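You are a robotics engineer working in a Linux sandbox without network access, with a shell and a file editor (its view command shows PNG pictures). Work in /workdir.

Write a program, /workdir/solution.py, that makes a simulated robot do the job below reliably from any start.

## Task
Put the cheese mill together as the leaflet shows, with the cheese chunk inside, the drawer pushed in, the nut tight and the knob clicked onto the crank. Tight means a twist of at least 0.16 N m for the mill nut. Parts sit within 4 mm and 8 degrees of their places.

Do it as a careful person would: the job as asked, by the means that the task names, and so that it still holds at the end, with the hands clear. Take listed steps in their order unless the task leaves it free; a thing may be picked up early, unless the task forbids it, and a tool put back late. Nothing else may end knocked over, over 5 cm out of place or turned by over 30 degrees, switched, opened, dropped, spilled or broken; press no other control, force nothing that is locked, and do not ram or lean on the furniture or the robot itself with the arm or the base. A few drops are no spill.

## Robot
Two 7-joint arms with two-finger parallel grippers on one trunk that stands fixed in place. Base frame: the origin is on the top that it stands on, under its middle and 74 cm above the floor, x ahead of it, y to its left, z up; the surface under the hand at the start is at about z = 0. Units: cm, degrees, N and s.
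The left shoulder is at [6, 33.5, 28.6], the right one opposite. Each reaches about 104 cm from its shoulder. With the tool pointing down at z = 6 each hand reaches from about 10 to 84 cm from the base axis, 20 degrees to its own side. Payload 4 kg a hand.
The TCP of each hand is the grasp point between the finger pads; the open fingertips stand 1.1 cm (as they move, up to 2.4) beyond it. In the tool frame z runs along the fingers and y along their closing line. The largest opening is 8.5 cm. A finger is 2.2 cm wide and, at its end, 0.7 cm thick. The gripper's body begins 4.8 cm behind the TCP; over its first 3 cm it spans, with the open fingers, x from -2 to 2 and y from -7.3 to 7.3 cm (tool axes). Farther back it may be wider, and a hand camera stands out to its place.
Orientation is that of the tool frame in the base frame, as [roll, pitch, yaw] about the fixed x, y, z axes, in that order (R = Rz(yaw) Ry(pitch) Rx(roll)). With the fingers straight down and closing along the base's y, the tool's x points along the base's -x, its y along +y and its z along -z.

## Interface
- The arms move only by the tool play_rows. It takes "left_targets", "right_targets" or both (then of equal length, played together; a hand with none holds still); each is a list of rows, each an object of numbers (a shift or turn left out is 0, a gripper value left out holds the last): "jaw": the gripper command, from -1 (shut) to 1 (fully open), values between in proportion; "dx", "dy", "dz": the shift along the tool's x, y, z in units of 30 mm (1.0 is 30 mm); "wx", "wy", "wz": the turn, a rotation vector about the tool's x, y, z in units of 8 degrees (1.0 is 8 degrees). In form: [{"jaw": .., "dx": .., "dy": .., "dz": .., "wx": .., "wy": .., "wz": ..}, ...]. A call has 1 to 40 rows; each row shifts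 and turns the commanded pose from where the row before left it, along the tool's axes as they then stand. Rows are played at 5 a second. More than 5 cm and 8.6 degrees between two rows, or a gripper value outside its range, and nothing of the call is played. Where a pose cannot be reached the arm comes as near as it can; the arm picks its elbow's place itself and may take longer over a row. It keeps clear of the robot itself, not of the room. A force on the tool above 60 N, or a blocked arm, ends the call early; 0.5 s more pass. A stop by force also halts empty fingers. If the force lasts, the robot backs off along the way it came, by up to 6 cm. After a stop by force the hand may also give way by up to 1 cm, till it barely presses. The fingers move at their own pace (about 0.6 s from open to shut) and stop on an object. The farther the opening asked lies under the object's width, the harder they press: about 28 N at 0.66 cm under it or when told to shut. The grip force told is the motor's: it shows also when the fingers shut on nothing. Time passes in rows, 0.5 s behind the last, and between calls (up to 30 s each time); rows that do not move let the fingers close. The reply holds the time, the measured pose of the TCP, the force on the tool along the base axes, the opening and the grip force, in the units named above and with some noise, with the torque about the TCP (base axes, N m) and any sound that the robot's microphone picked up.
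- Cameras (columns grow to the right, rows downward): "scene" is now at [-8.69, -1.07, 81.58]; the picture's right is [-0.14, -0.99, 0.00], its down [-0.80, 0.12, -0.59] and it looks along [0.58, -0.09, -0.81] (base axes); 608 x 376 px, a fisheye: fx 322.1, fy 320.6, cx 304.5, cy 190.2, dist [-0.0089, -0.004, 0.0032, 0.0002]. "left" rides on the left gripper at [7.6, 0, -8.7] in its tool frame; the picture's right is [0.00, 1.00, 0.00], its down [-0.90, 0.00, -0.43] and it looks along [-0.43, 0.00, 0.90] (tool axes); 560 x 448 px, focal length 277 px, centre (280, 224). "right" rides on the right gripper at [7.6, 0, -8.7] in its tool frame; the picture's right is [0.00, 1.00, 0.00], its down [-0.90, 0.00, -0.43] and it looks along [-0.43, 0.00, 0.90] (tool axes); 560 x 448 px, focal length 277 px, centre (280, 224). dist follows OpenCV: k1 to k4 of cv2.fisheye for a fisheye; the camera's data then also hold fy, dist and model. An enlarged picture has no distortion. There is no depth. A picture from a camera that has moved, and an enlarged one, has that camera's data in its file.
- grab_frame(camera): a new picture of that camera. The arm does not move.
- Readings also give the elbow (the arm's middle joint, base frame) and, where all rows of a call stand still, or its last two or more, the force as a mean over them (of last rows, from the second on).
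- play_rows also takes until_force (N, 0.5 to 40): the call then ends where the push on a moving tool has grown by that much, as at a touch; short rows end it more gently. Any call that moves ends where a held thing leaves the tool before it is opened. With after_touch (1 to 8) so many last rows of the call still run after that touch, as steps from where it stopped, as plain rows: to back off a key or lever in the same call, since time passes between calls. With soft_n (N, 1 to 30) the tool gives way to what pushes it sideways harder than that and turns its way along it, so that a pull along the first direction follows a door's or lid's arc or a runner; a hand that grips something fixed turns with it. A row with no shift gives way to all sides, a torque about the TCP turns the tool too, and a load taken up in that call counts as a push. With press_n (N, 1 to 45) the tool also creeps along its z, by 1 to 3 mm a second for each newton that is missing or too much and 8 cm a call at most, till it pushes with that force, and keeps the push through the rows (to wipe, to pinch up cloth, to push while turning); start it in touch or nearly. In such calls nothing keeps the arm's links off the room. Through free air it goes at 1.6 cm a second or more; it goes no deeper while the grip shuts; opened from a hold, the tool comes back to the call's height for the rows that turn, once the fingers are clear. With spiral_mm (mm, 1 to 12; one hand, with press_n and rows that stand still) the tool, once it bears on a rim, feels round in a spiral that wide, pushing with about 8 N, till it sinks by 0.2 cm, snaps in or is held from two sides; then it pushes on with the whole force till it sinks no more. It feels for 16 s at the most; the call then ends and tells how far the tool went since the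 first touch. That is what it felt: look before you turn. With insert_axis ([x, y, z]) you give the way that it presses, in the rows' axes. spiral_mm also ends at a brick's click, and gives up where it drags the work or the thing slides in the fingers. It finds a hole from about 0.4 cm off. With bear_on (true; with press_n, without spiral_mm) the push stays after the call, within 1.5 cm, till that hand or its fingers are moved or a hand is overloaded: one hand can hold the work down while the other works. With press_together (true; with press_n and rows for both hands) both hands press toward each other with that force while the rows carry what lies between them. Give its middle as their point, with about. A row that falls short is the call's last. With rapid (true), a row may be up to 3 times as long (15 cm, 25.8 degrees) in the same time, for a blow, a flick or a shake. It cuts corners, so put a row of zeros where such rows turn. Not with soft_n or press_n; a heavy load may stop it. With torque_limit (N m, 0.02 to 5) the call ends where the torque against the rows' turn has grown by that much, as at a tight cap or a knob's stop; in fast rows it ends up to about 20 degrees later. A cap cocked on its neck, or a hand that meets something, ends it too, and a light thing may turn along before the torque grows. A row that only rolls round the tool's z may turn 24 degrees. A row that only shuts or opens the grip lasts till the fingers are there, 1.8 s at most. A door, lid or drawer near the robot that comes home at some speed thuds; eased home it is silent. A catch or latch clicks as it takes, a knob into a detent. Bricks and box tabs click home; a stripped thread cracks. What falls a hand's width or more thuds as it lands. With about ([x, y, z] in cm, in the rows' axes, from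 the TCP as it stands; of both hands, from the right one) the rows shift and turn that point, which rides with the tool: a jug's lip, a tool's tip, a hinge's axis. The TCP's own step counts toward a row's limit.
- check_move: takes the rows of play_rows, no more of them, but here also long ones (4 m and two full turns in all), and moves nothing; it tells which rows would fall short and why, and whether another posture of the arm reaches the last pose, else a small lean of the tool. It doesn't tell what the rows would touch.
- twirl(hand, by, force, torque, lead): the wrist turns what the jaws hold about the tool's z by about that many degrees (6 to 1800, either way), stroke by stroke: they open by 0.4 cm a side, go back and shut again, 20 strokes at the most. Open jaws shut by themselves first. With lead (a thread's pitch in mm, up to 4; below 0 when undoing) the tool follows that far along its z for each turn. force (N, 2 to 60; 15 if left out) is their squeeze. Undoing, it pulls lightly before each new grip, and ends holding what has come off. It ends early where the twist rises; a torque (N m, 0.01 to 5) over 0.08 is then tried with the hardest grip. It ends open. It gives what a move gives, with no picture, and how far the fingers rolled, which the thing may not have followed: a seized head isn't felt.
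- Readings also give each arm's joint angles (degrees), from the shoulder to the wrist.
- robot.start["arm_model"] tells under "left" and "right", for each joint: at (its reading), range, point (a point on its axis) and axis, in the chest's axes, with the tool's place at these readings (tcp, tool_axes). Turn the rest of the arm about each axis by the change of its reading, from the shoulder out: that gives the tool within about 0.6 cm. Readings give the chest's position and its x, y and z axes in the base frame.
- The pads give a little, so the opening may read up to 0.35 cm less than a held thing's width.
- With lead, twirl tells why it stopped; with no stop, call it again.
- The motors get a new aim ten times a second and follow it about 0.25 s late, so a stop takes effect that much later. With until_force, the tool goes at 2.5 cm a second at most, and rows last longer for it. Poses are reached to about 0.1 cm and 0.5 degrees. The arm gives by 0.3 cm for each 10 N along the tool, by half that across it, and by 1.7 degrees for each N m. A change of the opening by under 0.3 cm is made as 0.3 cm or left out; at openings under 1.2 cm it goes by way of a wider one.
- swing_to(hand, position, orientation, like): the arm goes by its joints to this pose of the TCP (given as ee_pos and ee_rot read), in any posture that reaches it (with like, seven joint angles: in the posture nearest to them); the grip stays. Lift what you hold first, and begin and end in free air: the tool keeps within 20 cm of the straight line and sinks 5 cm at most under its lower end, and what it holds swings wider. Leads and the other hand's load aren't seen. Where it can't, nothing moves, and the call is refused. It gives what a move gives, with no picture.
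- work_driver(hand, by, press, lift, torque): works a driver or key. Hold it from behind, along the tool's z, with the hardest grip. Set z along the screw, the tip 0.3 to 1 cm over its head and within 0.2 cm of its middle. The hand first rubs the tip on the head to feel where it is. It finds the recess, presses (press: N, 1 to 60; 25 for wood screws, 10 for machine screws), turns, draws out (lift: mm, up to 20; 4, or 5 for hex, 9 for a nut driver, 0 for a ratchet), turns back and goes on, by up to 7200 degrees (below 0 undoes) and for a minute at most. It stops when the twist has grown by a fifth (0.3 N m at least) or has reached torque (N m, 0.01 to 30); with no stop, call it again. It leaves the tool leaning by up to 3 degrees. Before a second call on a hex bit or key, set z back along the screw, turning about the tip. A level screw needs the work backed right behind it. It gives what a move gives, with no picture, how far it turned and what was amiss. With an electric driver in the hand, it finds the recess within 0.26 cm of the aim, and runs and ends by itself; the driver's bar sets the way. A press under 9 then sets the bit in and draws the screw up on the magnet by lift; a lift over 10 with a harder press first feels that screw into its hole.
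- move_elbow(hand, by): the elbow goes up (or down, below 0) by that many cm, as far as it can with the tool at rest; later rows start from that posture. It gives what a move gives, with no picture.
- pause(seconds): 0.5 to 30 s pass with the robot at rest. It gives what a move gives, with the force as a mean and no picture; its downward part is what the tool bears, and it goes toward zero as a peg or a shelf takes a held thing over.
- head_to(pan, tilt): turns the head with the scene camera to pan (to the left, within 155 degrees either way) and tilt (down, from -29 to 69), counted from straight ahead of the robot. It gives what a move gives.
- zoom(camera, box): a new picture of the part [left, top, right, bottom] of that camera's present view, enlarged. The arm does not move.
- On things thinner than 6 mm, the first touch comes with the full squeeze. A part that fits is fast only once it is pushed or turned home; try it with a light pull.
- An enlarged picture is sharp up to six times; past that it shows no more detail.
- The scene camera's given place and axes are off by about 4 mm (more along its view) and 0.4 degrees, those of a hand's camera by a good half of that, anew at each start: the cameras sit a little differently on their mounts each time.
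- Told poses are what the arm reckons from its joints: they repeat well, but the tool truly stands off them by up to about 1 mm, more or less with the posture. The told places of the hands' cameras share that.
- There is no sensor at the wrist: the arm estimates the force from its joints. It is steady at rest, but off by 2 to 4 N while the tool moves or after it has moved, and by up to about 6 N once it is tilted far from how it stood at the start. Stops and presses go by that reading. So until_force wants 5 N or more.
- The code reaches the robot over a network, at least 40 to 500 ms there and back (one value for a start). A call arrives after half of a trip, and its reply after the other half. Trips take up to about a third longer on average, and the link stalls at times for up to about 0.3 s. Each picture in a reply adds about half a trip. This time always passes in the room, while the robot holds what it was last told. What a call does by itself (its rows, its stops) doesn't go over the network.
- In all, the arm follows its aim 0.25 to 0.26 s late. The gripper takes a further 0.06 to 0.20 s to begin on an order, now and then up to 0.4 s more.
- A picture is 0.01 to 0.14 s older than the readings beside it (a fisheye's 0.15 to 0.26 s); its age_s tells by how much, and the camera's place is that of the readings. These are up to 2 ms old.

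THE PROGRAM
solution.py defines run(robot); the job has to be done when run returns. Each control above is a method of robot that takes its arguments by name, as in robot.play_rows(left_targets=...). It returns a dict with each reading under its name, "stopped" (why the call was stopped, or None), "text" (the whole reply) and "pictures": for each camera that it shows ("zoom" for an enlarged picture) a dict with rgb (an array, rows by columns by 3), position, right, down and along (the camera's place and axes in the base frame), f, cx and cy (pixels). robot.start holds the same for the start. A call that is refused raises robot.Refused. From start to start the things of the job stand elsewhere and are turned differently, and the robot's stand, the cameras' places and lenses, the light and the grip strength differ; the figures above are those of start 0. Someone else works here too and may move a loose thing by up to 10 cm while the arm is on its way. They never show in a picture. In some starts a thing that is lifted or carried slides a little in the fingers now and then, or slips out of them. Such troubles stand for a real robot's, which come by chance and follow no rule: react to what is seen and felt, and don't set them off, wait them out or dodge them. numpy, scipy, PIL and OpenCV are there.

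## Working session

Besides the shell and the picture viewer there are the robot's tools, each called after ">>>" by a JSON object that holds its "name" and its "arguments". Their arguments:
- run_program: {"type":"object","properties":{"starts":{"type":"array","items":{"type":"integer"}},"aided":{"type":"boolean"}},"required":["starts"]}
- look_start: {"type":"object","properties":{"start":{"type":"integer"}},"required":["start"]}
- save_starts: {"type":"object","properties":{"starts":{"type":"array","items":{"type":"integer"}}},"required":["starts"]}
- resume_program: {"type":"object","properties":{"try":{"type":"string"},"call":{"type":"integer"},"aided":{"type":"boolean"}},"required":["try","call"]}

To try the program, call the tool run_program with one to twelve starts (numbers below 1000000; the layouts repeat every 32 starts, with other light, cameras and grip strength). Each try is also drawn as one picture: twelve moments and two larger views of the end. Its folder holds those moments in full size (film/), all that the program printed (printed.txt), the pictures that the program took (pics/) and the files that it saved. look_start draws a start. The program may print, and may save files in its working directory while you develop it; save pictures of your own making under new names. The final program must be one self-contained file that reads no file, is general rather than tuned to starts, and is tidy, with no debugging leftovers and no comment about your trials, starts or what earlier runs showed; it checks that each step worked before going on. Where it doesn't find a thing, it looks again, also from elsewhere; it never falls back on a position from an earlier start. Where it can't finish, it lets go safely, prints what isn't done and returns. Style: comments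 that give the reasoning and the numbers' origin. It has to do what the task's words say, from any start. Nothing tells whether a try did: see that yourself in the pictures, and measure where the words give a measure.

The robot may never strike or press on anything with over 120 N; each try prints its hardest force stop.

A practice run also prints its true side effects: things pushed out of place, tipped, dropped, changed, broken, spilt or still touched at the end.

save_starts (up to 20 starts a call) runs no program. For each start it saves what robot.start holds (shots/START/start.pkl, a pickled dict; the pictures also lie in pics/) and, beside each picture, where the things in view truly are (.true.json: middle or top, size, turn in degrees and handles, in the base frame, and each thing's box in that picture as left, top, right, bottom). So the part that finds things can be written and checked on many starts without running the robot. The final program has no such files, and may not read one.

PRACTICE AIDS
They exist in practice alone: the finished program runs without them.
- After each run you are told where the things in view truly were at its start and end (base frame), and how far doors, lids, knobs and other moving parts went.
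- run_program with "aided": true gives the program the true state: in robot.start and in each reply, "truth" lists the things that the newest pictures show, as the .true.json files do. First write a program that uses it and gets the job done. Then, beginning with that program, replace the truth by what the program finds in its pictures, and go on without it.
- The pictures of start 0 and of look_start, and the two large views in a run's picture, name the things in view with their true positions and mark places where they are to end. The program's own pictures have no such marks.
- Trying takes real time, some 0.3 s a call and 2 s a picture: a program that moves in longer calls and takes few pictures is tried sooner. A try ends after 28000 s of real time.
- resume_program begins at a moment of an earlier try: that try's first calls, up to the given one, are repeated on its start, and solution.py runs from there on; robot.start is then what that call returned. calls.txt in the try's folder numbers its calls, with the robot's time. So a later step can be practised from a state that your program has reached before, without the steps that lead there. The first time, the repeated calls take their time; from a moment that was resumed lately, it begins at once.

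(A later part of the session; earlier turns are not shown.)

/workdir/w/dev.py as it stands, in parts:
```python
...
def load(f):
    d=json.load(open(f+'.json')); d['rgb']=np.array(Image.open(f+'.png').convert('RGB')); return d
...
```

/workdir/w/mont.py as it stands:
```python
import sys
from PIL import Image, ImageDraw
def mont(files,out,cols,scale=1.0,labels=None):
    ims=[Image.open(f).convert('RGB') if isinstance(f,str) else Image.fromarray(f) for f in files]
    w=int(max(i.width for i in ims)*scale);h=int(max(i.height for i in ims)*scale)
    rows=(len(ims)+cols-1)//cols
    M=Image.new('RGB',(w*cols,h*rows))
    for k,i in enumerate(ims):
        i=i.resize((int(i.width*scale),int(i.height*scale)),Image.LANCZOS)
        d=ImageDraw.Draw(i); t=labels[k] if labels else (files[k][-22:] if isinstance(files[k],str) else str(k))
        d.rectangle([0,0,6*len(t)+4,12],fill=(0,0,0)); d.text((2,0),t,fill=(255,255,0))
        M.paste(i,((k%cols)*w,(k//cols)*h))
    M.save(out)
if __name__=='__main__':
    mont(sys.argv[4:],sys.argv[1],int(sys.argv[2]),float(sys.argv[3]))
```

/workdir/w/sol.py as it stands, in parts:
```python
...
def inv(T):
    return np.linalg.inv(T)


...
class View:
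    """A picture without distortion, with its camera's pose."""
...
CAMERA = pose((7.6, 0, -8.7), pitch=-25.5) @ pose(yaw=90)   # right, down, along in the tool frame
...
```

```bash
cd /workdir && cat w/src/d_find.py | sed -n 1,212p
```

```text
# ---------------------------------------------------------------------- finding the things

# Colours as ranges of log(red / green), log(blue / green) and log(green), each less the
# table's value in the same picture, which takes out the light and the camera's colour cast.
STEEL = ((0.08, 0.27), (0.07, 0.35), (-0.6, 2))
BLACK = ((0.05, 0.27), (0.06, 0.35), (-3, -0.45))
BROWN = ((0.22, 0.62), (-0.25, 0.2), (-3, -0.2))
BRASS = ((0.1, 0.55), (-1.5, -0.3), (-1.2, 2))
PALE = ((0.1, 0.45), (-0.5, 0.05), (-0.8, 2))
RED = ((0.6, 3), (-0.4, 0.5), (-3, 2))
PINK = ((0.35, 3), (0.05, 0.5), (-0.6, 2))
GLASS = ((-0.08, 0.09), (0.06, 0.2), (-1, 1))
WOOD = ((0.2, 0.65), (-0.6, -0.05), (-1.2, 1))
PAPER = ((0.06, 0.27), (0.08, 0.27), (0.1, 2))
COLOURS = {'drawer': [BROWN, BRASS], 'disc': [STEEL], 'cheese': [PALE], 'barrel': [GLASS],
           'plate': [BLACK], 'lid': [RED, PINK], 'crank': [STEEL], 'nut': [BRASS, PALE],
           'knob': [BROWN], 'mill': [WOOD, STEEL], 'leaflet': [PAPER]}


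def least_colour(name):
    """How well a thing's colour has to fill its silhouette; upright, the glass hardly tints the table."""
    return 0.12 if name == 'barrel' else 0.3


def log_colours(rgb):
    L = np.log(cv2.GaussianBlur(rgb.astype(np.float32), (0, 0), 0.7) + 6)
    return np.stack([L[..., 0] - L[..., 1], L[..., 2] - L[..., 1], L[..., 1]], -1)


def table_mask(colours):
    """The table is the only large green surface; a colour cast trades red for blue, so the
    sum of the two ratios tells green under any light."""
    smooth = cv2.blur(colours, (5, 5))
    green = (smooth[..., 0] + smooth[..., 1] < -0.2) & (smooth[..., 0] < 0.0) & (smooth[..., 2] > 3.8)
    return cv2.morphologyEx(green.astype(np.uint8), cv2.MORPH_OPEN, np.ones((7, 7))) > 0


class Table:
    """The table's top as a rectangle."""

    def __init__(self, views):
        points = []
        for view in views:
            mask = table_mask(log_colours(view.rgb))
            _, labels, stats, _ = cv2.connectedComponentsWithStats(mask.astype(np.uint8))
            large = np.flatnonzero(stats[1:, cv2.CC_STAT_AREA] > 0.01 * mask.size) + 1
            v, u = np.nonzero(np.isin(labels, large))
            points.append(view.on_level(np.c_[u, v][::7], 0)[:, :2])
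        points = np.vstack(points).astype(np.float32)
        if len(points) < 500:
            raise Trouble('the table is not in view')
        (x, y), size, angle = cv2.minAreaRect(points)
        self.pose, self.half = pose((x, y, 0), angle), np.array(size) / 2

    def margin(self, point):
        """How far inside the edge a point lies."""
        return (self.half - np.abs(apply(inv(self.pose), point)[..., :2])).min(-1)

    def bears(self, point):
        """Whether a thing's middle is over the top, whose edge is only known to a centimetre."""
        return self.margin(point) > 1.5

    def wall_behind(self, leaflet):
        """The wall runs along the table's edge at the leaflet's back."""
        sides = [self.pose @ pose(yaw=90 * k) @ pose((self.half[k % 2], 0, 0)) for k in range(4)]
        return Shape(block(0, 20, -150, 150, -5, 150)), min(sides, key=lambda T: T[:3, 0] @ leaflet[:3, 0])


class Finder:
    """Looks for things in a wide picture: by colour, then by outline, then by edges."""

    def __init__(self, view, table, known=()):
        self.view, self.table, self.known = view, table, list(known)
        self.colours = log_colours(view.rgb)
        green = table_mask(self.colours)
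        if green.mean() > 0.01:
            self.colours -= np.median(self.colours[green], 0)
        self.green = green.astype(np.float32)
        covered = np.zeros(green.shape, np.uint8)
        for shape, T in view.blockers + self.known:
            covered |= view.silhouette(shape, T)
        self.free = 1 - covered.astype(np.float32)

    def likeness(self, name, pixels):
        colours = self.colours
        if name == 'barrel':
            # The glass shifts the table's colour less than shade does: compare with what is near.
            near = cv2.GaussianBlur(colours * self.green[..., None], (0, 0), pixels)
            near /= cv2.GaussianBlur(self.green, (0, 0), pixels)[..., None] + 1e-3
            colours = cv2.blur(colours - near, (3, 3))
        ranges = np.array(COLOURS[name], np.float32)[:, None, None]
        outside = np.maximum(ranges[..., 0] - colours, colours - ranges[..., 1]) / [0.05, 0.05, 0.2]
        return (1 - outside.max(-1).clip(0, 1)).max(0).astype(np.float32) * self.free

    def seeds(self, like, pixels, count):
        """The places where the colour stands out most from its surroundings, at the thing's size."""
        response = cv2.GaussianBlur(like, (0, 0), pixels / 2.5) - cv2.GaussianBlur(like, (0, 0), pixels)
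        size = 2 * int(pixels / 2) + 3
        v, u = np.nonzero((response >= cv2.dilate(response, np.ones((size, size)))) & (response > 0.02))
        uv = np.c_[u, v][np.argsort(-response[v, u])]
        return uv[self.table.margin(self.view.on_level(uv, 0)) > -pixels / 6][:count]

    def match(self, like, shape, T, slack):
        """Shift T, by up to `slack`, to where the colour fills its silhouette and stops at its rim."""
        middle = apply(T, shape.middle)
        centre, scale = self.view.project(middle), self.view.scale(middle)
        edge = int(slack * scale)
        side = int(2.8 * shape.radius * scale + 12) + 2 * edge
        corner = np.round(centre - side / 2).astype(int)
        if side > 3 * self.view.size.max():
            return -1.0, T
        shrink = min(1.0, 70 / (side - 2 * edge))
        M = np.array([[shrink, 0, -corner[0] * shrink], [0, shrink, -corner[1] * shrink]])
        size = (int(side * shrink),) * 2
        colour, free = (cv2.warpAffine(a, M, size) for a in (like, self.free))
        inner = self.view.silhouette(shape, T, corner + edge, (side - 2 * edge,) * 2)
        inner = cv2.resize(inner, None, fx=shrink, fy=shrink, interpolation=cv2.INTER_NEAREST)
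        rim = cv2.dilate(inner, np.ones((9, 9))) - cv2.dilate(inner, np.ones((3, 3)))
        if not rim.any():
            return -1.0, T

        def mean(mask):
            total, shown = (cv2.matchTemplate(a, mask.astype(np.float32), cv2.TM_CCORR)
                            for a in (colour, free))
            return total / np.maximum(shown, 0.7 * mask.sum())

        _, score, _, at = cv2.minMaxLoc(mean(inner) - 0.7 * mean(rim))
        spot = self.view.on_level(centre + np.array(at) / shrink - edge, middle[2])
        return score, moved(T, spot - middle)

    def find(self, name, shape, rests, count=6):
        """Likely places of a thing as (score, pose), the best first. 1 is a perfect score."""
        view = self.view
        pixels = shape.radius * view.scale(view.on_level(view.size / 2, 0))
        like = self.likeness(name, pixels)
        found, slack = [], 0.6 * shape.radius
        for seed, (rest, period) in itertools.product(self.seeds(like, pixels, count), rests):
            middle = apply(rest, shape.middle)
            at = view.on_level(seed, middle[2]) - [0, 0, middle[2]]
            tries = [self.match(like, shape, pose(at, yaw) @ moved(rest, -middle * [1, 1, 0]), slack)
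                     for yaw in np.arange(0, max(period, 1), 12)]
            tries.sort(key=lambda t: -t[0])
            other_way = [t for t in tries if gap_between(t[1], tries[0][1])[1] > 120]
            for _, T in tries[:1] + other_way[:1]:
                score, T = self.match(like, shape, T, slack)
                if score < least_colour(name):
                    continue
                turns = (-6, 0, 6) if period else (0,)
                T = search(view, shape, T, max(0.15 * shape.radius, 0.4), turns, self.known, keep=1)[0]
                fit = refine([view], shape, T, looseness(T), max(0.3, shape.radius / 20), self.known)
                if fit.seen > 0.35 and self.table.bears(apply(fit.pose, shape.middle)):
                    weight = 0.15 if name == 'barrel' else 0.5
                    found.append((score ** weight * fit.support, fit.pose))
        return sorted(found, key=lambda f: -f[0])


def attitudes(name):
    """Lists of poses: each of a part's rests at every 15 degrees of turn, and last all else that
    it can lean in, 20 degrees apart."""
    rests = [[pose(yaw=yaw) @ R for yaw in range(0, max(period_of(name, R), 1), 15)] for R in RESTS[name]]
    return rests + [[pose(yaw=yaw) @ resting(name, pitch, 0, spin)
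                     for pitch in range(15, 90 if name in REVERSIBLE else 180, 20)
                     for yaw in np.linspace(0, 360, int(18 * np.sin(np.radians(pitch)) + 2), endpoint=False)
                     for spin in range(0, PERIOD.get(name, 1), 20)]]


def crossing(eyes, points):
    """The point nearest to the sight lines from the eyes through the points, and how far they miss
    it. Where the lines leave its height open, it keeps that of the points."""
    across_lines = [np.eye(3) - np.outer(d, d) for d in unit(np.subtract(points, eyes))]
    point = np.linalg.solve(sum(across_lines) + np.diag([0, 0, 0.01]),
                            sum(A @ eye for A, eye in zip(across_lines, eyes)) + [0, 0, 0.01 * points[0][2]])
    return point, max(np.linalg.norm(A @ (point - eye)) for A, eye in zip(across_lines, eyes))


def fit_fallen(views, name, near, table, others):
    """Fit a part that lies within 3 cm of a point, at rest or leaning on something, in close
    views; or None. Its silhouettes pick out the likely attitudes, and its edges decide between them."""
    shape, finders = SHAPES[name], [Finder(view, table, others) for view in views]
    # Close up, glare bleaches a part, so all that is neither table nor a known thing counts, too.
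    likes = [np.maximum(finder.likeness(name, shape.radius * finder.view.scale(near)),
                        0.7 * finder.free * (1 - finder.green)) for finder in finders]

    def matched(T, slack):
        scores, shifted = zip(*(finder.match(like, shape, T, slack) for finder, like in zip(finders, likes)))
        point, miss = crossing([view.eye for view in views], [middle_of(name, U) for U in shifted])
        T = moved(T, point - middle_of(name, T))
        return np.mean(scores) - 0.2 * miss - 0.1 * abs(lowest(name, T)), T

    def is_possible(fit):
        """It has its colour, and it is neither inside the table or another thing, nor in the air."""
        low, gap = lowest(name, fit.pose), min(s.distance(U, apply(fit.pose, shape.points)).min() for s, U in others)
        return (low > -0.4 and gap > -0.8 and min(low, gap) < 0.5 and fit.seen > 0.4
                and table.bears(middle_of(name, fit.pose)) and matched(fit.pose, 0.1)[0] > least_colour(name))

    *rests, leaning = (sorted((matched(moved(R, near * [1, 1, 0]), 3) for R in group), key=lambda s: -s[0])
                       for group in attitudes(name))
    fits = []
    for _, T in leaning[:20] + [start for group in rests for start in group[:3]]:
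        loose = looseness(T, height=1, tip=15, turn=15)
        fit = refine(views, shape, refine(views, shape, T, loose, 0.8, others).pose, loose, 0.3, others)
        rest = settled(name, fit.pose, rests_like(name, fit.pose)[0])
        at_rest = refine(views, shape, rest, looseness(rest, tip=1), 0.3, others)
        fits.append(at_rest if at_rest.support > fit.support - 0.05 else fit)
    best = likeliest(filter(is_possible, fits))
    if best:
        # Views from different postures disagree by about 1 mm, which must not count against it.
        loose = looseness(best.pose, level=0.1, tip=1, turn=1)
        best.support = np.mean([refine([view], shape, best.pose, loose, 0.2, others).support for view in views])
    return best
```

```bash
cd /workdir && sed -n 120,185p runs/054_start27/calls.txt | cut -c1-260; head -20 runs/054_start27/printed.txt
```

```text
120 247.7 s swing_to
121 251.1 s swing_to
122 254.4 s swing_to
123 254.5 s grab_frame
124 254.8 s zoom
125 255.8 s play_rows
126 257.7 s play_rows
127 257.8 s zoom
128 258.8 s play_rows
129 260.8 s play_rows
130 262.5 s play_rows
131 263.9 s play_rows
132 265.7 s play_rows
133 271.6 s swing_to
134 277.8 s swing_to
135 278.6 s play_rows
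136 278.7 s zoom
137 280.0 s play_rows
138 280.2 s zoom
139 286.7 s play_rows
140 287.6 s play_rows
141 288.5 s play_rows
142 289.3 s play_rows
143 290.1 s play_rows
144 291.0 s play_rows
145 291.8 s play_rows
146 294.0 s play_rows
147 295.2 s play_rows
148 295.3 s zoom
149 301.0 s play_rows
150 302.2 s play_rows
151 302.3 s zoom
152 303.7 s play_rows
153 303.8 s zoom
154 310.8 s play_rows
155 310.9 s zoom
156 316.2 s play_rows
157 317.4 s play_rows
158 317.5 s zoom
159 318.9 s play_rows
160 319.0 s zoom
161 325.5 s play_rows
162 326.3 s play_rows
163 327.1 s play_rows
164 329.3 s play_rows
165 330.5 s play_rows
166 330.6 s zoom
167 332.0 s play_rows
168 333.6 s play_rows
169 335.4 s play_rows
170 335.5 s zoom
171 336.9 s play_rows
172 339.6 s swing_to
173 342.5 s swing_to
174 342.6 s zoom
175 344.9 s play_rows
176 348.1 s swing_to
177 348.3 s zoom
178 350.8 s play_rows
179 350.9 s zoom
180 351.9 s play_rows
181 355.3 s swing_to
182 355.4 s zoom
183 357.6 s play_rows
184 361.6 s swing_to
185 361.7 s zoom
The cheese was felt to go home and is seen nowhere else; going on.
Trying again: the barrel stopped 2.5 cm short of its seat.
Trying again: the barrel stopped 2.5 cm short of its seat.
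Trying again: the barrel stopped 2.5 cm short of its seat.
Trying again: the barrel stopped 2.5 cm short of its seat.
Trying again: the barrel stopped 2.5 cm short of its seat.
Trying again: the barrel stopped 2.4 cm short of its seat.
Trying again: the barrel slipped out of the fingers.
Trying again: the barrel stopped 2.3 cm short of its seat.
Trying again: the barrel stopped 2.3 cm short of its seat.
Trying again: the barrel stopped 2.4 cm short of its seat.
Trying again: the barrel stopped 2.3 cm short of its seat.
Trying again: the barrel stopped 2.4 cm short of its seat.
Trying again: the barrel stopped 2.4 cm short of its seat.
Trying again: the barrel stopped 2.4 cm short of its seat.
Trying again: the barrel slipped out of the fingers.
Stopped: the barrel could not be brought to its place. Not done: barrel, plate, lid, crank, nut, knob.
```

```bash
cd /workdir && ls runs/054_start27/ && ls runs/054_start27/pics | sed -n '/^1[5-9][0-9].*png/p' | tr '\n' ' '; cat w/dev.py | head -80; cat w/src/g_hand.py
```

```text
calls.txt
film
film.png
pics
printed.txt
solution.py
153_zoom.png 163_zoom.png 165_zoom.png 176_zoom.png 180_zoom.png 182_zoom.png 184_zoom.png 187_zoom.png 190_zoom.png 196_zoom.png import sys,pickle,json,time,numpy as np,cv2
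sys.path.insert(0,'/workdir/w')
import sol as S
from sol import *
from mont import mont
from PIL import Image
np.set_printoptions(precision=2,suppress=True,linewidth=170)
NAMES={'mill drawer':'drawer','grating disc':'disc','cheese chunk':'cheese','mill barrel':'barrel','press plate':'plate','mill lid':'lid','mill crank':'crank','crank knob':'knob','mill nut':'nut','leaflet':'leaflet'}
def truth(things):
    out={}
    for t in things:
        n=NAMES.get(t['name']); c=np.array(t['centre']); a=t['yaw']
        if n is None: continue
        if n=='leaflet': out[n]=pose([c[0],c[1],0],a-90)@pose([9.65,0,0]); continue
        if n=='drawer': a-=90
        T=pose(c,a,t['tilt'] if n=='knob' else 0); out[n]=T@pose(-SHAPES[n].middle)
    return out
def load(f):
    d=json.load(open(f+'.json')); d['rgb']=np.array(Image.open(f+'.png').convert('RGB')); return d
def draw(view,things,k=1,others=()):
    im=cv2.resize(np.ascontiguousarray(view.rgb),None,fx=k,fy=k,interpolation=cv2.INTER_CUBIC)
    for shape,T in things:
        i=S.seen_edges(view,shape,T,others)
        for u in view.project(apply(T,shape.points[i])):
            x,y=np.round((u+.5)*k-.5).astype(int); im[y:y+2,x:x+2]=(0,255,255)
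    return im
# ------------------------------------------------------------------------- working one hand

CAMERA = pose((7.6, 0, -8.7), pitch=-25.5) @ pose(yaw=90)   # right, down, along in the tool frame
TOUCH = 7           # N; the force reading is off by up to 4 N while the arm moves


class Hand:
    """One arm's controls, with its latest readings."""

    def __init__(self, robot, side, chest):
        self.robot, self.side = robot, side
        self.arm = Arm(robot.start['arm_model'][side], chest)
        self.mount = np.eye(4)      # the error of the camera's told place, in the tool frame
        self.refused = []           # poses to which the robot found no way
        self.trail = []             # the postures by which it has come since it was folded away
        self.holds, self.grip, self.in_hand = None, None, None
        self.sound = ''             # the last thing that the microphone picked up
        self.read(robot.start)
        self.aim = self.pose

    def read(self, reply):
        roll, pitch, yaw = reply[f'{self.side}_ee_rot']
        self.pose = pose(reply[f'{self.side}_ee_pos'], yaw, pitch, roll)
        self.q = np.array(reply[f'{self.side}_joint angles'], float)
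        self.force = np.array(reply[f'{self.side}_contact_force'], float)
        self.opening = reply[f'{self.side}_opening']
        return reply

    def call(self, control, **arguments):
        reply = self.read(getattr(self.robot, control)(**arguments))
        self.sound = next((line for line in reply['text'].splitlines() if line.startswith('heard')), self.sound)
        if self.holds and (self.opening < self.grip.width - 0.8 or 'left the tool' in (reply['stopped'] or '')):
            name, self.holds = self.holds, None
            raise Lost(f'the {name} slipped out of the fingers')
        return reply

    def play(self, rows, **options):
        """Play any number of rows; gives the last reply."""
        for k in range(0, len(rows), 40):
            reply = self.call('play_rows', **{f'{self.side}_targets': rows[k:k + 40]}, **options)
            if reply['stopped']:
                break
        return reply

    def press_down(self, rows, force, **options):
        self.play(rows, press_n=force, insert_axis=(-self.pose[2, :3]).tolist(), **options)

    def rows_to(self, target, step):
        """Rows of `step` cm and at most 5 degrees that lead straight to a pose."""
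        start = self.pose.copy()
        # The wrist sticks within 0.4 degrees of its aim; correcting that would only shake it.
        if gap_between(start, self.aim)[1] < 1:
            start[:3, :3] = self.aim[:3, :3]
        self.aim = target
        length, angle = gap_between(start, target)
        count = int(np.ceil(max(length / step, angle / 5, 1)))
        turn = twist_between(start, target)[3:] / count
        shift = (target[:3, 3] - start[:3, 3]) / count
        rows = []
        for k in range(count):
            axes = twisted(start, np.r_[0, 0, 0, k * turn])[:3, :3]
            values = np.r_[shift @ axes / 3, np.degrees(turn) / 8]
            rows.append(dict(zip(('dx', 'dy', 'dz', 'wx', 'wy', 'wz'), map(float, values))))
        return rows

    def line(self, target, step=2.0, **options):
        return self.play(self.rows_to(target, step), **options)

    def go(self, target, step=2.0):
        """Go to a pose through free air."""
        # After a press, the first centimetres of a move only take the load off the arm.
        for _ in range(2):
            reply = self.line(target, step)
            length = gap_between(self.pose, target)[0]
            if reply['stopped'] or length < 0.4:
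                break
        if reply['stopped'] or length > 1:
            raise Trouble(f'the {self.side} arm stopped {length:.1f} cm short: {reply["stopped"]}')

    def settle(self, target, point=(0, 0, 0), within=0.04):
        """Bring a point that rides with the tool onto the vertical through its target. The
        joints stick and slip by about 1 mm, so only part of each miss is made up."""
        for _ in range(6):
            miss = apply(target, point) - apply(self.pose, point)
            if np.linalg.norm(miss * [1, 1, 0.4]) < within:
                break
            self.line(moved(target, self.pose[:3, 3] + 0.7 * miss - target[:3, 3]))

    def jaw(self, opening):
        self.play([{'jaw': float(np.clip(2 * opening / WIDEST - 1, -1, 1))}])

    def shut_on(self, grip):
        """Shut the fingers. Whether they stop at the grip's width, less the pads' give; if not, they open again."""
        self.jaw(0)
        holds = abs(self.opening - grip.width + 0.1) < 0.4
        if not holds:
            self.jaw(grip.opening)
        return holds

    def swing(self, end):
        """Go by the joints to a posture. The robot wants the tool to stay within 20 cm of the
        straight line and to sink by 5 cm at most, so a longer arc is made in halves."""
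        start = self.q
        way = self.arm.forward(np.linspace(start, end, 15))[0][:, :3, 3]
        bulge = np.linalg.norm(way - np.linspace(way[0], way[-1], 15), axis=1).max()
        if bulge > 14 or way[:, 2].min() < min(way[0, 2], way[-1, 2]) - 3:
            self.swing((start + end) / 2)
            self.swing(end)
            return
        T = self.arm.pose_at(end)
        angles = Rotation.from_matrix(T[:3, :3]).as_euler('xyz', degrees=True)
        try:
            reply = self.call('swing_to', hand=self.side, position=T[:3, 3].tolist(),
                              orientation=angles.tolist(), like=end.tolist())
        except self.robot.Refused as refusal:
            raise Barred(f'the {self.side} arm refused a swing: {refusal}') from None
        self.aim = T
        if reply['stopped']:
            self.refused.append(T)
            raise Trouble(f'the {self.side} arm did not end its swing: {reply["stopped"]}')
        if np.abs(self.q - end).max() > 12:
            raise Barred(f'the {self.side} arm took another posture')

    def was_refused(self, T):
        return any(length < 6 and angle < 40 for length, angle in (gap_between(T, U) for U in self.refused))

    def balls(self):
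        balls = hand_balls(self.opening)
        return np.vstack([balls, load_balls(self.holds, self.in_hand)]) if self.holds else balls

    def look(self, point=None, radius=None):
        """A picture from the hand's camera: all of it, or enlarged around a point."""
        if point is None:
            picture = self.robot.grab_frame(camera=self.side)['pictures'][self.side]
        else:
            x, y, depth = apply(inv(self.pose @ CAMERA), point)
            box = window(np.array([280, 224]) + 277 * np.array([x, y]) / depth, 277 * radius / depth, (560, 448))
            picture = self.robot.zoom(camera=self.side, box=box)['pictures']['zoom']
        return View(picture, self.pose @ self.mount @ inv(self.pose), [(finger_shape(self.opening), self.pose)])


def window(centre, radius, size):
    """A zoom box of the picture's proportions that holds a circle; pictures are sharp up to 6 times."""
    size = np.array(size)
    half = size / size.min() * np.clip(radius, size.min() / 12, size.min() / 2)
    centre = np.clip(centre, half, size - half)
    return [int(round(v)) for v in (*(centre - half), *(centre + half))]


def mount_error(tools, fits):
    """The error of a hand camera's told place, and the mill's pose, from fits of the mill in
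    pictures taken at several rolls of the hand: the error turns with the hand, the mill does not."""
    upright = pose((*fits[0].pose[:2, 3], 0), bearing(fits[0].pose[:, 0]))
    # The task gives the camera's error as about 2 mm and 0.2 degrees; the mill stands on z = 0.
    sigma = np.r_[[0.2] * 3, np.radians([0.2] * 3), 10, 10, 0.03, np.radians([0.15, 0.15, 20])]
    roots = [np.linalg.cholesky(fit.info + 1e-6 * np.eye(6)).T for fit in fits]

    def unpack(x):
        return twisted(CAMERA, x[:6]) @ inv(CAMERA), twisted(upright, x[6:])

    def misses(x):
        mount, mill = unpack(x)
        return np.concatenate([x / sigma] + [root @ twist_between(fit.pose, T @ inv(mount) @ inv(T) @ mill)
                                             for T, fit, root in zip(tools, fits, roots)])

    return unpack(least_squares(misses, np.zeros(12), x_scale=sigma).x)
```

```bash
cd /workdir && cat w/devrun.py; cat w/src/c_view.py | sed -n 60,186p
```

```text
"""dev wrapper: logs calls and fits, saves the job's state at each step for resume_program"""
import sys,os,pickle,time,traceback,glob,re
os.environ.setdefault('OMP_NUM_THREADS','1')
sys.path.insert(0,'/workdir/w')
import numpy as np, cv2
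import sol as S
from dev import truth,draw
from PIL import Image
cv2.setNumThreads(1)
LOG=None; N=[0]; TRUTH={}
def log(*a):
    print(*a,file=LOG,flush=True)
def f2(v,k=2): return '['+' '.join(f'{x:.{k}f}' for x in v)+']'
def ps(T): return f2(T[:3,3])+' '+f2(S.Rotation.from_matrix(T[:3,:3]).as_euler('xyz',degrees=True),1)
class Proxy:
    def __init__(s,r): s._r=r; s.start=r.start; s.Refused=r.Refused
    def __getattr__(s,n):
        if n.startswith('_'): raise AttributeError(n)
        def f(**k):
            N[0]+=1
            try: r=getattr(s._r,n)(**k)
            except s.Refused as e: log(f'#{N[0]} {n} REFUSED {e}'); raise
            if r.get('truth'): TRUTH.update(truth(r['truth']))
            h=k.get('hand') or ('left' if 'left_targets' in k else 'right' if 'right_targets' in k else None)
            if h and h+'_ee_pos' in r:
                rows=k.get(h+'_targets'); o={a:b for a,b in k.items() if a not in('hand','position','orientation','like','left_targets','right_targets')}
                w=(f"jaw{rows[0]['jaw']:.2f}" if 'jaw' in rows[0] else f'{len(rows)}r') if rows else n
                extra=[l for l in r['text'].split('\n') if l and not re.match(r'(t:|left_|right_|chest|head pan|truth|left joints|right joints)',l)]
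                log(f"#{N[0]} t{r['t']:.0f} {h[0]} {w} {o or ''} {f2(r[h+'_ee_pos'])} {f2(r[h+'_ee_rot'],1)} F{f2(r[h+'_contact_force'],0)} o{r[h+'_opening']}"+(' q'+f2(r[h+'_joint angles'],0) if n=='swing_to' else ''),' | '.join(extra)[:400])
            return r
        return f
depth=[0]; K=[0]
def name_of(shape):
    for n,s in list(S.SHAPES.items())+[(k,v) for k,v in vars(S).items() if isinstance(v,S.Shape)]:
        if s is shape: return n
    return '?'
_n=name_of
def name_of(s): return _n(s).lower()
def wrap_fit(fn,oi):
    def g(views,shape,T,*a,**k):
        depth[0]+=1
        try: r=fn(views,shape,T,*a,**k)
        finally: depth[0]-=1
        caller=sys._getframe(1).f_code.co_name
        if caller=='fit_lying': caller=CALLER[0]
        if caller=='<listcomp>' and sys._getframe(2).f_code.co_name=='see_at_mill' or caller=='see_at_mill': caller='check'
        if LOG and depth[0]==0 and caller not in('fit_fallen','find','<listcomp>','<genexpr>','fit_held'):
            n=name_of(shape); d=(r.pose-T)[:3,3]; K[0]+=1
            e=''
            pass
            if n in TRUTH and caller in('inspect','watch','check','see_load','measure_leaflet'): e=' err'+f2(S.apply(r.pose,shape.middle)-S.apply(TRUTH[n],shape.middle))
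            log(f'   fit{K[0]} {caller} {n} sup {r.support:.2f} seen {r.seen:.2f} {ps(r.pose)} moved {f2(d)} {S.gap_between(T,r.pose)[1]:.1f}deg'+e)
            if caller!='watch' or r.support<S.SURE:
                others=k.get('others',a[oi] if len(a)>oi else ())
                Image.fromarray(draw(views[0],[(shape,r.pose)],1,others)).save(f'fit{K[0]:03d}_{caller}_{n}.jpg',quality=88)
                v=views[0]; sl=v._slopes; v._slopes={}
                pickle.dump((v.rgb,v.eye,v.axes,v.f,v.centre,n,T,r.pose,JOB[0] and {h.side:(h.pose,h.opening,h.holds,h.in_hand) for h in JOB[0].hands},JOB[0] and JOB[0].scene.poses),open(f'fit{K[0]:03d}.pkl','wb')); v._slopes=sl
        return r
    return g
S.refine=wrap_fit(S.refine,2); S.locate=wrap_fit(S.locate,2)
_fl=S.fit_lying
_wl=wrap_fit(lambda views,shape,T,reach,others,roughly=False:_fl(views[0],name_of(shape),T,reach,others,roughly),1)
def fit_lying(view,name,T,reach,others,roughly=False):
    CALLER[0]=sys._getframe(2).f_code.co_name
    return _wl([view],S.SHAPES[name],T,reach,others,roughly)
S.fit_lying=fit_lying; CALLER=[None]
_fh=S.fit_held
def _fh2(views,shape,T,pads): return _fh(views[0],name_of(shape),T,pads)
_w=wrap_fit(_fh2,9)
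def see_load(view,name,T,pads): return _w([view],S.SHAPES[name],T,pads)
S.fit_held=see_load
_ff=S.fit_fallen; I=[0]
def fit_fallen(views,name,near,table,others):
    r=_ff(views,name,near,table,others)
    if LOG:
        I[0]+=1
        log(f'   ident{I[0]} {name}',r and f'sup {r.support:.2f} lean {S.lean(r.pose):.0f} low {S.lowest(name,r.pose):.2f} {f2(S.middle_of(name,r.pose))}','true',name in TRUTH and f2(S.middle_of(name,TRUTH[name])))
        for v in views: v._slopes={}
        pickle.dump((views,name,near,table,others,TRUTH.get(name)),open(f'ident{I[0]:02d}.pkl','wb'))
        Image.fromarray(np.hstack([draw(v,[(S.SHAPES[name],r.pose)] if r else []) for v in views])).save(f'ident{I[0]:02d}.jpg')
    return r
S.fit_fallen=fit_fallen
JOB=[None]; S.log=log
def save(job,tag):
    st=dict(poses=job.scene.poses,seated=job.scene.seated,handled=job.scene.handled,margins=job.scene.margins,table=(job.scene.table.pose,job.scene.table.half),start={k:v for k,v in job.robot.start.items() if k!='pictures'},
            hands=[{k:v for k,v in vars(h).items() if k not in('robot','arm')} for h in job.hands],n=N[0],extra={k:v for k,v in vars(job).items() if k not in('robot','scene','hands','planner')})
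    pickle.dump(st,open(f'state_{tag}.pkl','wb')); log(f'== {tag} at call {N[0]} cpu {time.process_time():.0f} mem {mem()}')
def restore(robot,path):
    st=pickle.load(open(path,'rb')); robot.start=st['start']; job=S.Job(robot); sc=job.scene
    sc.handled=st.get('handled',set()); sc.margins['leaflet']=1
    sc.poses,sc.seated=st['poses'],set(st['seated']); sc.table=S.Table.__new__(S.Table); sc.table.pose,sc.table.half=st['table']
    sc.shapes['wall']=sc.table.wall_behind(sc.poses['leaflet'])[0]; vars(job).update(st['extra'])
    for h in job.hands: vars(h).update(next(d for d in st['hands'] if d['side']==h.side))
    N[0]=st['n']; return job
def trace(cls,*names):
    for n in names:
        def mk(fn,n):
            def g(self,*a,**k):
                if n=='fit': save(self,a[0])
                log('>',n,*[x if isinstance(x,str) else (f'{x.grasp.name} {x.hand.side} w{x.grasp.grip.width} tilt {x.grasp.tilt} slant {x.grasp.slant} seat {not x.stands}' if isinstance(x,S.Plan) else getattr(x,'side','')) for x in a])
                JOB[0]=self
                try: r=fn(self,*a,**k)
                except S.Trouble as e: log('!! Trouble in',n,':',e); raise
                if n=='calibrate': log('   mount',f2(S.twist_between(S.CAMERA,a[0].mount@S.CAMERA)*[1,1,1,57.3,57.3,57.3]),'mill',ps(self.scene.poses['mill']))
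                if r is False: log('< False')
                return r
            return g
        if hasattr(cls,n): setattr(cls,n,mk(getattr(cls,n),n))
trace(S.Job,'measure_leaflet','identify','confirm','see_at_mill','fit','take','insert','set_down','push_drawer','calibrate','search_for','screw','back_off','make_room','press_knob','drag','aim_crank','see_crank','lead')
def throw(self,hand,rng):
    """dev only: throw the held part, to practise the recovery"""
    n=hand.holds
    hand.go(S.raised(hand.pose,rng.uniform(-8,3)))
    to=S.bearing((self.scene.poses['mill']-hand.pose)[:3,3])
    for _ in range(20):
        d=S.pose(yaw=to+rng.normal()*90)[:3,0]; sp=rng.uniform(.5,3)
        if self.scene.clearance(S.placed(hand.balls(),np.array([S.moved(hand.pose,k*sp*d) for k in (1,2,3,4)]))).min()>2: break
    else: sp=0
    v=(d*sp)@hand.pose[:3,:3]/3; w=rng.uniform(-.45,.45,3)*(sp>0)
    rows=[dict(dx=v[0],dy=v[1],dz=v[2],wx=w[0],wy=w[1],wz=w[2]) for _ in range(4)]
    rows=[{k:float(x) for k,x in r.items()} for r in rows]; rows[1]['jaw']=float(np.clip(2*(hand.opening+1)/8.5-1,-1,1))
    hand.holds=None; hand.play(rows); hand.aim=hand.pose; hand.jaw(0)
def force_drops(names,seed):
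    pending=list(names); rng=np.random.default_rng(seed); carry=S.Mover.carry
    def g(self,hand,goals,to_seat):
        n=hand.holds
        if n in pending:
            pending.remove(n); throw(self,hand,rng)
            raise S.Lost(f'DROP {n}')
        return carry(self,hand,goals,to_seat)
    S.Mover.carry=g
class Done(Exception): pass
def practise(robot,names,rounds=3,seed=0,resume=None):
    """throw each part some times; a recovery counts when the part is again held by its seat grip"""
    robot=begin(robot); rng=np.random.default_rng(seed+int(abs(robot.start["left_ee_pos"][0])*100))
    def insert(self,hand): raise Done(hand)
    S.Job.insert=insert
    if resume:
        now=robot.start; job=restore(robot,resume)
        for h in job.hands: h.read(now)
    else: job=S.Job(robot); job.survey()
    JOB[0]=job; k=0
    for name in names:
        hand=None
        for r in range(rounds+1):
            try:
                if hand:
                    throw(job,hand,rng); k+=1; job.last=hand.pose@hand.in_hand; save(job,f'{k}{name}')
                if hand or (resume and name not in job.scene.poses):
                    if hand: job.back_off(hand)
                    job.search_for(name,job.last)
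                    if name in job.scene.poses: T=job.scene.poses[name]; log(f'@@ lies lean {S.lean(T):.0f} at {f2(S.middle_of(name,T),1)}'+(f' err {np.linalg.norm(S.middle_of(name,T)-S.middle_of(name,TRUTH[name])):.1f}' if name in TRUTH else ''))
                job.move(name)
            except Done as d: hand=d.args[0]; log('@@ ok')
            except Exception as e:
                log(traceback.format_exc()); log('@@ FAILED',repr(e)[:100]); job.withdraw(); hand=None; break
        if hand:
            try: job.back_off(hand); job.back_off(hand)
            except S.Trouble as e: log('@@ end trouble',e)
    job.withdraw()
def begin(robot):
    global LOG
    LOG=open('log.txt','w'); return Proxy(robot)
def main(robot,upto=None,resume=None,drops=()):
    robot=begin(robot)
    if drops: force_drops(drops,int(abs(robot.start["left_ee_pos"][0])*100))
    try:
        if resume:
            job=restore(robot,resume); first=S.ORDER.index(resume.split('state_')[1][:-4])
        else:
            job=S.Job(robot); job.survey(); first=0
        for name in S.ORDER[first:S.ORDER.index(upto)+1 if upto else None]: job.fit(name)
        save(job,'end')
        if not upto: job.withdraw()
    except Exception as e:
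        log(traceback.format_exc()); print('EXC',repr(e)[:200]); job.withdraw()
def dragtest(robot,names):
    robot=begin(robot); job=S.Job(robot); job.survey(); JOB[0]=job
    for n in names:
        try:
            job.search_for(n); a=S.middle_of(n,job.scene.poses[n]); w=job.plan_drag(n)
            if not w: log('@@ no drag',n); continue
            job.drag(n,*w); job.search_for(n)
            log('@@ drag',n,'tilt',round(180-S.lean(w[1][0])),'asked',f2((w[1][-1]-w[1][5])[:3,3],1),'went',f2(S.middle_of(n,job.scene.poses[n])-a,1),'lean',round(S.lean(job.scene.poses[n])))
        except Exception as e: log(traceback.format_exc()); log('@@ FAILED',repr(e)[:100])
    job.withdraw()
def redo(names):
    """dev only: pretend once that these parts are not home, to try taking them out of the mill again"""
    pending=list(names); confirm=S.Job.confirm
    def g(self,hand,name):
        r=confirm(self,hand,name)
        if r and name in pending:
            pending.remove(name); self.scene.seated.discard(name); log('@@ redo',name); return False
        return r
    S.Job.confirm=g
def aimtest(robot,resume,offs):
    """dev only: turn the crank away from its place, then let the program turn it back"""
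    robot=begin(robot); job=restore(robot,resume); JOB[0]=job; seat=S.SEATS['crank']
    def tr(): log('@@ truth',{n:(f2(S.middle_of(n,TRUTH[n])),round(S.bearing(TRUTH[n][:,0]))) for n in('cheese','crank','nut','plate','disc','lid') if n in TRUTH})
    sc=S.Workplace.see_crank
    def g(self):
        r=sc(self); log('@@ off',r); tr(); return r
    S.Job.see_crank=g
    try:
        for o in offs:
            S.SEATS['crank']=seat@S.pose(yaw=o); job.aim_crank(); S.SEATS['crank']=seat; job.aim_crank()
        job.fit('knob')
    except Exception as e: log(traceback.format_exc()); print('EXC',repr(e)[:200])
    job.withdraw()
def fail_survey(k):
    """dev only: the first k surveys end in a trouble, to try the second look"""
    left=[k]; ml=S.Job.measure_leaflet
    def g(self):
        t=self.scene.table; log('@@ table',ps(t.pose),f2(t.half),'wall',ps(self.scene.poses['wall']),'missing',self.missing())
        if left[0]: left[0]-=1; raise S.Trouble('forced')
        return ml(self)
    S.Job.measure_leaflet=g
def force_lead():
    """dev only: pretend there is no room behind the drawer, to try leading it in by its knob"""
    pp=S.Job.plan_push
    def g(self,out):
        log('@@ out',round(out,2),'true',TRUTH.get('drawer') is not None and f2((S.inv(self.scene.seat('drawer'))@TRUTH['drawer'])[:3,3]))
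        return None if out>2 else pp(self,out)
    S.Job.plan_push=g
        mask = np.zeros(tuple(self.size[::-1] if size is None else size[::-1]), np.uint8)
        for solid in shape.solids:
            points = apply(T, solid.corners)
            points = points[(points - self.eye) @ self.axes[2] > 1]
            if len(points) > 2:
                uv = np.round(16 * (self.project(points) - corner)).astype(np.int32)
                cv2.fillConvexPoly(mask, cv2.convexHull(uv), 1, shift=4)
        return mask


@dataclass
class Fit:
    pose: np.ndarray
    support: float      # share of the outline that has a picture's edge on it
    seen: float         # share of the outline that nothing hides
    length: float       # of the outline that is seen, in pixels
    info: np.ndarray    # inverse covariance of the pose's twist, from the picture alone


def likeliest(fits):
    """An outline speaks for its pose as far as it lies on edges more often than by chance (a quarter)."""
    return max(fits, key=lambda f: (f.support - 0.25) * f.length, default=None)


def seen_edges(view, shape, T, others):
    i = shape.edges(T, view.eye, view.blockers + list(others))
    return i[view.inside(view.project(apply(T, shape.points[i])))]


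def search(view, shape, T, reach, turns=(0,), others=(), keep=3, frame=None):
    """The shifts (within `reach`) and turns of T that put most of its outline on edges. They lie
    in the x-y plane of `frame`, which is level through the shape's middle if left out."""
    middle = apply(T, shape.middle)
    frame = pose(middle) if frame is None else frame
    scale = view.scale(middle)
    step = max(reach / 8, 1.2 / scale)
    grid = np.arange(-np.ceil(reach / step), np.ceil(reach / step) + 1) * step
    shifts = np.array([(x, y, 0) for x in grid for y in grid]) @ frame[:3, :3].T
    found = []
    for turn in turns:
        U = frame @ pose(yaw=turn) @ inv(frame) @ T
        i = seen_edges(view, shape, U, others)
        if len(i) < 10:
            continue
        i = i[::1 + len(i) // 250]
        points = apply(U, shape.points[i])
        normals, stretch = view.normals(points, shape.tangents[i] @ U[:3, :3].T)
        strength = view.edge_strength(view.project(points + shifts[:, None]), normals, 0.6 * step * scale)
        weight = stretch * shape.lengths[i]
        score = (strength / (np.abs(strength) + 8)) @ weight / weight.sum()
        table = score.reshape(len(grid), -1).astype(np.float32)
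        peaks = np.flatnonzero(table >= cv2.dilate(table, np.ones((3, 3))))
        found += [(score[k], moved(U, shifts[k])) for k in peaks[np.argsort(-score[peaks])[:keep]]]
    return [U for _, U in sorted(found, key=lambda f: -f[0])[:keep]] or [T]


def looseness(T, level=1.0, height=0.05, tip=0.1, turn=10.0, axes=np.eye(3)):
    """Prior for a fit: how far (one sigma) T may shift and turn about the given axes."""
    R = np.kron(np.eye(2), axes.T @ T[:3, :3])
    sigma = np.r_[np.broadcast_to(level, 2), height, np.radians(np.r_[np.broadcast_to(tip, 2), turn])]
    return R.T @ np.diag(sigma ** -2.0) @ R


def refine(views, shape, T, prior, reach, others=(), anchor=None):
    """Slide the shape's edges onto the pictures' edges, looking `reach` cm to each side at first."""
    anchor = T if anchor is None else anchor
    info, support, seen = np.zeros((6, 6)), 0.0, 0.0
    for narrowing in (1, 0.6, 0.35, 0.2, 0.1):
        rows, matched, shown, whole = [], 0.0, 1e-9, 1e-9
        for view in views:
            i = seen_edges(view, shape, T, others)
            if len(i) < 10:
                continue
            points = apply(T, shape.points[i])
            scale = view.scale(points.mean(0))
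            span = max(reach * narrowing * scale, 2.5)
            uv = view.project(points)
            normals, stretch = view.normals(points, shape.tangents[i] @ T[:3, :3].T)
            steps = np.linspace(-span, span, 21)
            strength = view.edge_strength(uv[:, None] + steps[:, None] * normals[:, None],
                                          normals[:, None], span / 4)
            peak = (strength[:, 1:-1] >= strength[:, :-2]) & (strength[:, 1:-1] >= strength[:, 2:])
            merit = np.sqrt(strength[:, 1:-1].clip(0)) * peak * np.exp(-(steps[1:-1] / span) ** 2)
            k = merit.argmax(1) + 1
            a, b, c = (strength[np.arange(len(k)), k + d] for d in (-1, 0, 1))
            offset = steps[k] + (span / 20 * (a - c) / np.minimum(a - 2 * b + c, -1e-6)).clip(-1, 1)
            # Grain makes edges of about 3 grey levels; real ones count in full from about 10.
            trust = np.clip((b - 2) / 8, 0, 1) * (merit.max(1) > 0)
            pixels = stretch * shape.lengths[i]
            rows.append((view, i, uv + offset[:, None] * normals, normals,
                         trust * np.minimum(pixels / 6, 1), max(span / 4, 0.7)))
            near = np.abs(offset) < max(1.2, 0.03 * scale)
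            matched += pixels @ (near * np.clip((b - 2) / 3, 0, 1) * (merit.max(1) > 0))
            shown += pixels.sum()
            whole += pixels.sum() * len(shape.edges(T, view.eye)) / len(i)
        support, seen = matched / shown, shown / whole
        for _ in range(3):
            info, pull = np.zeros((6, 6)), np.zeros(6)
            for view, i, target, normals, weight, tolerance in rows:
                points = apply(T, shape.points[i])
                uv = view.project(points)
                miss = ((target - uv) * normals).sum(1)
                depth = (points - view.eye) @ view.axes[2]
                slope = (view.f * normals @ view.axes[:2]
                         - ((uv - view.centre) * normals).sum(1)[:, None] * view.axes[2]) / depth[:, None]
                slope = slope @ T[:3, :3]
                J = np.c_[slope, np.cross(shape.points[i], slope)]
                # The errors of neighbouring samples go together, so ten count as one.
                w = weight / (tolerance ** 2 + miss ** 2) / 10
                info += J.T @ (J * w[:, None])
                pull += J.T @ (w * miss)
            T = twisted(T, np.linalg.solve(info + prior, pull + prior @ twist_between(T, anchor)))
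    return Fit(T, support, seen, shown, info)


def locate(views, shape, T, reach, turns=(0,), others=(), **loose):
    """The best fit of a shape that lies within `reach` of T."""
    starts = search(views[0], shape, T, reach, turns, others)
    fits = [refine(views, shape, U, looseness(U, **loose), min(reach / 2, 0.3), others) for U in starts]
    best = likeliest(fits)
    if best.support < 0.8:
        # Where two edges run close together, a fit can come to rest between them.
        starts = [moved(best.pose, (x, y, 0)) for x, y in ring(0.15, 6)]
        fits += [refine(views, shape, U, looseness(U, **loose), 0.15, others) for U in starts]
    return likeliest(fits)
```

```bash
cd /workdir && ls runs/054_start27/pics | grep png | tr '\n' ' ' | cut -c1-1200; echo; cat runs/054_start27/pics/196_zoom.json; sed -n 1,58p w/src/c_view.py; cat w/t60.py; ls shots | tr '\n' ' '
```

```text
000_left.png 000_right.png 000_scene.png 008_zoom.png 009_zoom.png 010_zoom.png 015_zoom.png 018_zoom.png 020_zoom.png 028_zoom.png 030_zoom.png 033_zoom.png 036_right.png 043_left.png 044_zoom.png 048_zoom.png 057_zoom.png 060_zoom.png 070_left.png 071_zoom.png 074_zoom.png 084_zoom.png 085_zoom.png 1001_zoom.png 1004_zoom.png 1006_zoom.png 1016_zoom.png 1019_zoom.png 1021_zoom.png 1024_zoom.png 1027_zoom.png 1029_zoom.png 1034_zoom.png 1038_zoom.png 1040_zoom.png 1048_left.png 1049_zoom.png 1052_zoom.png 1061_zoom.png 1063_zoom.png 1067_zoom.png 106_zoom.png 1071_zoom.png 1073_zoom.png 1082_zoom.png 1085_zoom.png 1087_zoom.png 1092_zoom.png 1095_zoom.png 1097_zoom.png 1101_zoom.png 1105_zoom.png 1107_zoom.png 110_left.png 1115_left.png 1116_zoom.png 1119_zoom.png 111_zoom.png 1134_zoom.png 1136_zoom.png 1145_zoom.png 1148_zoom.png 114_zoom.png 1150_zoom.png 1156_zoom.png 1159_zoom.png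 1161_zoom.png 1170_zoom.png 1173_zoom.png 1175_zoom.png 1182_zoom.png 1186_zoom.png 1188_zoom.png 1196_left.png 1197_zoom.png 1200_zoom.png 1209_zoom.png 1211_zoom.png 1216_zoom.png 1219_zoom.png 1221_zoom.png 1228_zoom.png 1231_zoom.png 1233_zoom.png 123_zoom.png 1240_zoom.png 1243_zoom.png 1245_zo

{"position": [32.9, -12.14, 22.54], "right": [-1.0, 0.0061, 0.0046], "down": [0.005, 0.9793, -0.2023], "along": [-0.0058, -0.2023, -0.9793], "f": 955.9, "cx": 280.0, "cy": 17.2, "age_s": 0.044}# ------------------------------------------------------------------------ pictures and fits

class View:
    """A picture without distortion, with its camera's pose."""

    def __init__(self, picture, correction=np.eye(4), blockers=()):
        self.rgb = np.asarray(picture['rgb'])[..., :3]
        axes = np.array([picture[k] for k in ('right', 'down', 'along')], float)
        self.axes = axes @ correction[:3, :3].T
        self.eye = apply(correction, picture['position'])
        self.f, self.centre = picture['f'], np.array([picture['cx'], picture['cy']]) - 0.5
        self.size = np.array(self.rgb.shape[1::-1])
        self.blockers = list(blockers)
        self._slopes = {}

    def project(self, points):
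        q = (np.asarray(points, float) - self.eye) @ self.axes.T
        return self.centre + self.f * q[..., :2] / np.maximum(q[..., 2:], 0.1)

    def rays(self, pixels):
        uv = (np.asarray(pixels, float) - self.centre) / self.f
        return np.concatenate([uv, np.ones_like(uv[..., :1])], -1) @ self.axes

    def on_level(self, pixels, z):
        d = self.rays(pixels)
        return self.eye + d * (z - self.eye[2]) / np.minimum(d[..., 2:], -1e-3)

    def scale(self, point):
        """Pixels per cm at a point."""
        return self.f / max((point - self.eye) @ self.axes[2], 1.0)

    def inside(self, pixels, border=3):
        return ((pixels > border) & (pixels < self.size - 1 - border)).all(-1)

    def slopes(self, blur):
        """Gradient pictures along u and v, in grey levels of step height.

        The channels are brightness and two colour differences. The latter count double,
        because shadows and plank joints, which are not the parts' edges, lack them."""
        blur = 2 ** (round(2 * np.log2(max(blur, 1))) / 2)
        if blur not in self._slopes:
            mix = np.array([[0.33, 0.33, 0.33], [1, -1, 0], [0.4, 0.4, -0.8]], np.float32)
            smooth = cv2.GaussianBlur(self.rgb.astype(np.float32) @ mix.T, (0, 0), blur)
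            self._slopes[blur] = [g * np.float32(2.5 * blur) for g in np.gradient(smooth, axis=(1, 0))]
        return self._slopes[blur]

    def edge_strength(self, pixels, normals, blur):
        """How much more the colour changes across than along the expected edges (rows x samples)."""
        u, v = (np.ascontiguousarray(pixels[..., k], np.float32) for k in (0, 1))
        gu, gv = (cv2.remap(g, u, v, cv2.INTER_CUBIC) for g in self.slopes(blur))
        nu, nv = normals[..., :1], normals[..., 1:]
        return np.linalg.norm(gu * nu + gv * nv, axis=-1) - np.linalg.norm(gv * nu - gu * nv, axis=-1)

    def normals(self, points, tangents):
        t = self.project(points + 0.01 * tangents) - self.project(points)
        return unit(t)[..., ::-1] * [-1, 1], np.linalg.norm(t, axis=-1) * 100

    def silhouette(self, shape, T, corner=(0, 0), size=None):
# builds /tmp/scene{s}.pkl from an unaided run's head zooms: t60.py 048 20 21 ...
from t7 import *
class Fake:
    def __init__(s,st,pics): s.start=st; s.pics=iter(pics)
    def zoom(s,**k): return dict(pictures=dict(zoom=next(s.pics)))
for s in map(int,sys.argv[2:]):
    st,tr=world(s); fs=sorted(glob.glob(f'/workdir/runs/{sys.argv[1]}_start{s}/pics/*_zoom.json'))[:3]
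    W=Workplace(Fake(st,[load(f[:-5]) for f in fs]))
    for h in W.hands: h.q=PARKED
    V=[W.head_zoom(0) for _ in range(3)]; W.find_furniture(V); W.spot(V,ORDER); P=W.scene.poses
    print(s,W.missing(),end='; ')
    for n in W.missing():
        if n in tr: P[n]=tr[n]
    pickle.dump((P,W.scene.table,tr),open(f'/tmp/scene{s}.pkl','wb'))
0 1 10 100 101 102 103 104 105 106 107 108 109 11 110 111 112 113 114 115 12 129 13 131 133 136 137 138 139 14 143 144 146 147 15 16 168 169 17 170 171 175 176 178 18 19 2 20 207 21 22 23 239 24 25 3 4 5 6 7 8 9 96 97 98 99 
```

```bash
cd /workdir && ls runs/054_start27/pics | grep png | sort -n | tr '\n' ' ' | cut -c1-700; echo; cat > w/t64.py <<'E'
from dev import *
D='/workdir/runs/054_start27/pics/'
def V(n):
    v=View(load(D+n)); cam=np.eye(4); cam[:3,:3]=v.axes.T; cam[:3,3]=v.eye; v.hand=cam@inv(CAMERA); return v
for n in ['153','163','165','176','180','182','184','187','190','196','200','205','208','210']:
    try: v=V(n+'_zoom')
    except Exception as e: print(n,e); continue
    print(n,v.hand[:3,3],Rotation.from_matrix(v.hand[:3,:3]).as_euler('xyz',degrees=True),v.f)
E
python3 w/t64.py; python3 w/mont.py /tmp/m.png 4 0.7 runs/054_start27/pics/{153,163,165,176,180,182,184,187,190,196,200,205}_zoom.png
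```

```text
000_left.png 000_right.png 000_scene.png 008_zoom.png 009_zoom.png 010_zoom.png 015_zoom.png 018_zoom.png 020_zoom.png 028_zoom.png 030_zoom.png 033_zoom.png 036_right.png 043_left.png 044_zoom.png 048_zoom.png 057_zoom.png 060_zoom.png 070_left.png 071_zoom.png 074_zoom.png 084_zoom.png 085_zoom.png 106_zoom.png 110_left.png 111_zoom.png 114_zoom.png 123_zoom.png 125_zoom.png 141_zoom.png 148_left.png 149_zoom.png 153_zoom.png 163_zoom.png 165_zoom.png 176_zoom.png 180_zoom.png 182_zoom.png 184_zoom.png 187_zoom.png 190_zoom.png 196_zoom.png 200_zoom.png 205_zoom.png 208_zoom.png 210_zoom.png 214_zoom.png 217_zoom.png 220_left.png 223_zoom.png 227_zoom.png 230_zoom.png 231_zoom.png 232_zoom

153 [35.18 31.06  6.6 ] [-179.64  -45.     85.48] 1035.6
163 [33.09 -6.59 22.93] [-179.91  -44.99  -90.11] 1670.3
165 [ 32.86 -11.16  22.36] [-179.97  -45.09  -90.49] 872.7
176 [ 32.89 -11.14   9.67] [179.99 -45.28 -90.44] 875.1
180 [32.96 -6.93 24.26] [179.78 -30.48 -89.4 ] 1656.9
182 [ 32.91 -11.53  23.65] [179.73 -30.46 -89.38] 948.6
184 [ 32.97 -11.51  12.97] [179.91 -30.72 -90.34] 948.6
187 [33.09 -6.69 24.34] [179.77 -36.75 -90.21] 1652.5
190 [ 32.97 -11.36  23.64] [179.67 -37.18 -90.17] 955.9
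196 [ 32.85 -11.34  11.02] [179.67 -37.17 -90.15] 955.9
200 [ 32.87 -11.39  23.69] [179.72 -37.19 -90.21] 1553.4
205 [ 33.05 -15.92  23.34] [179.78   0.08 -90.09] 1553.4
208 [ 36.45 -13.92  23.32] [179.7    0.05 -30.21] 1569.1
210 [ 36.45 -13.93  23.32] [179.7    0.06 -30.25] 1071.3
```

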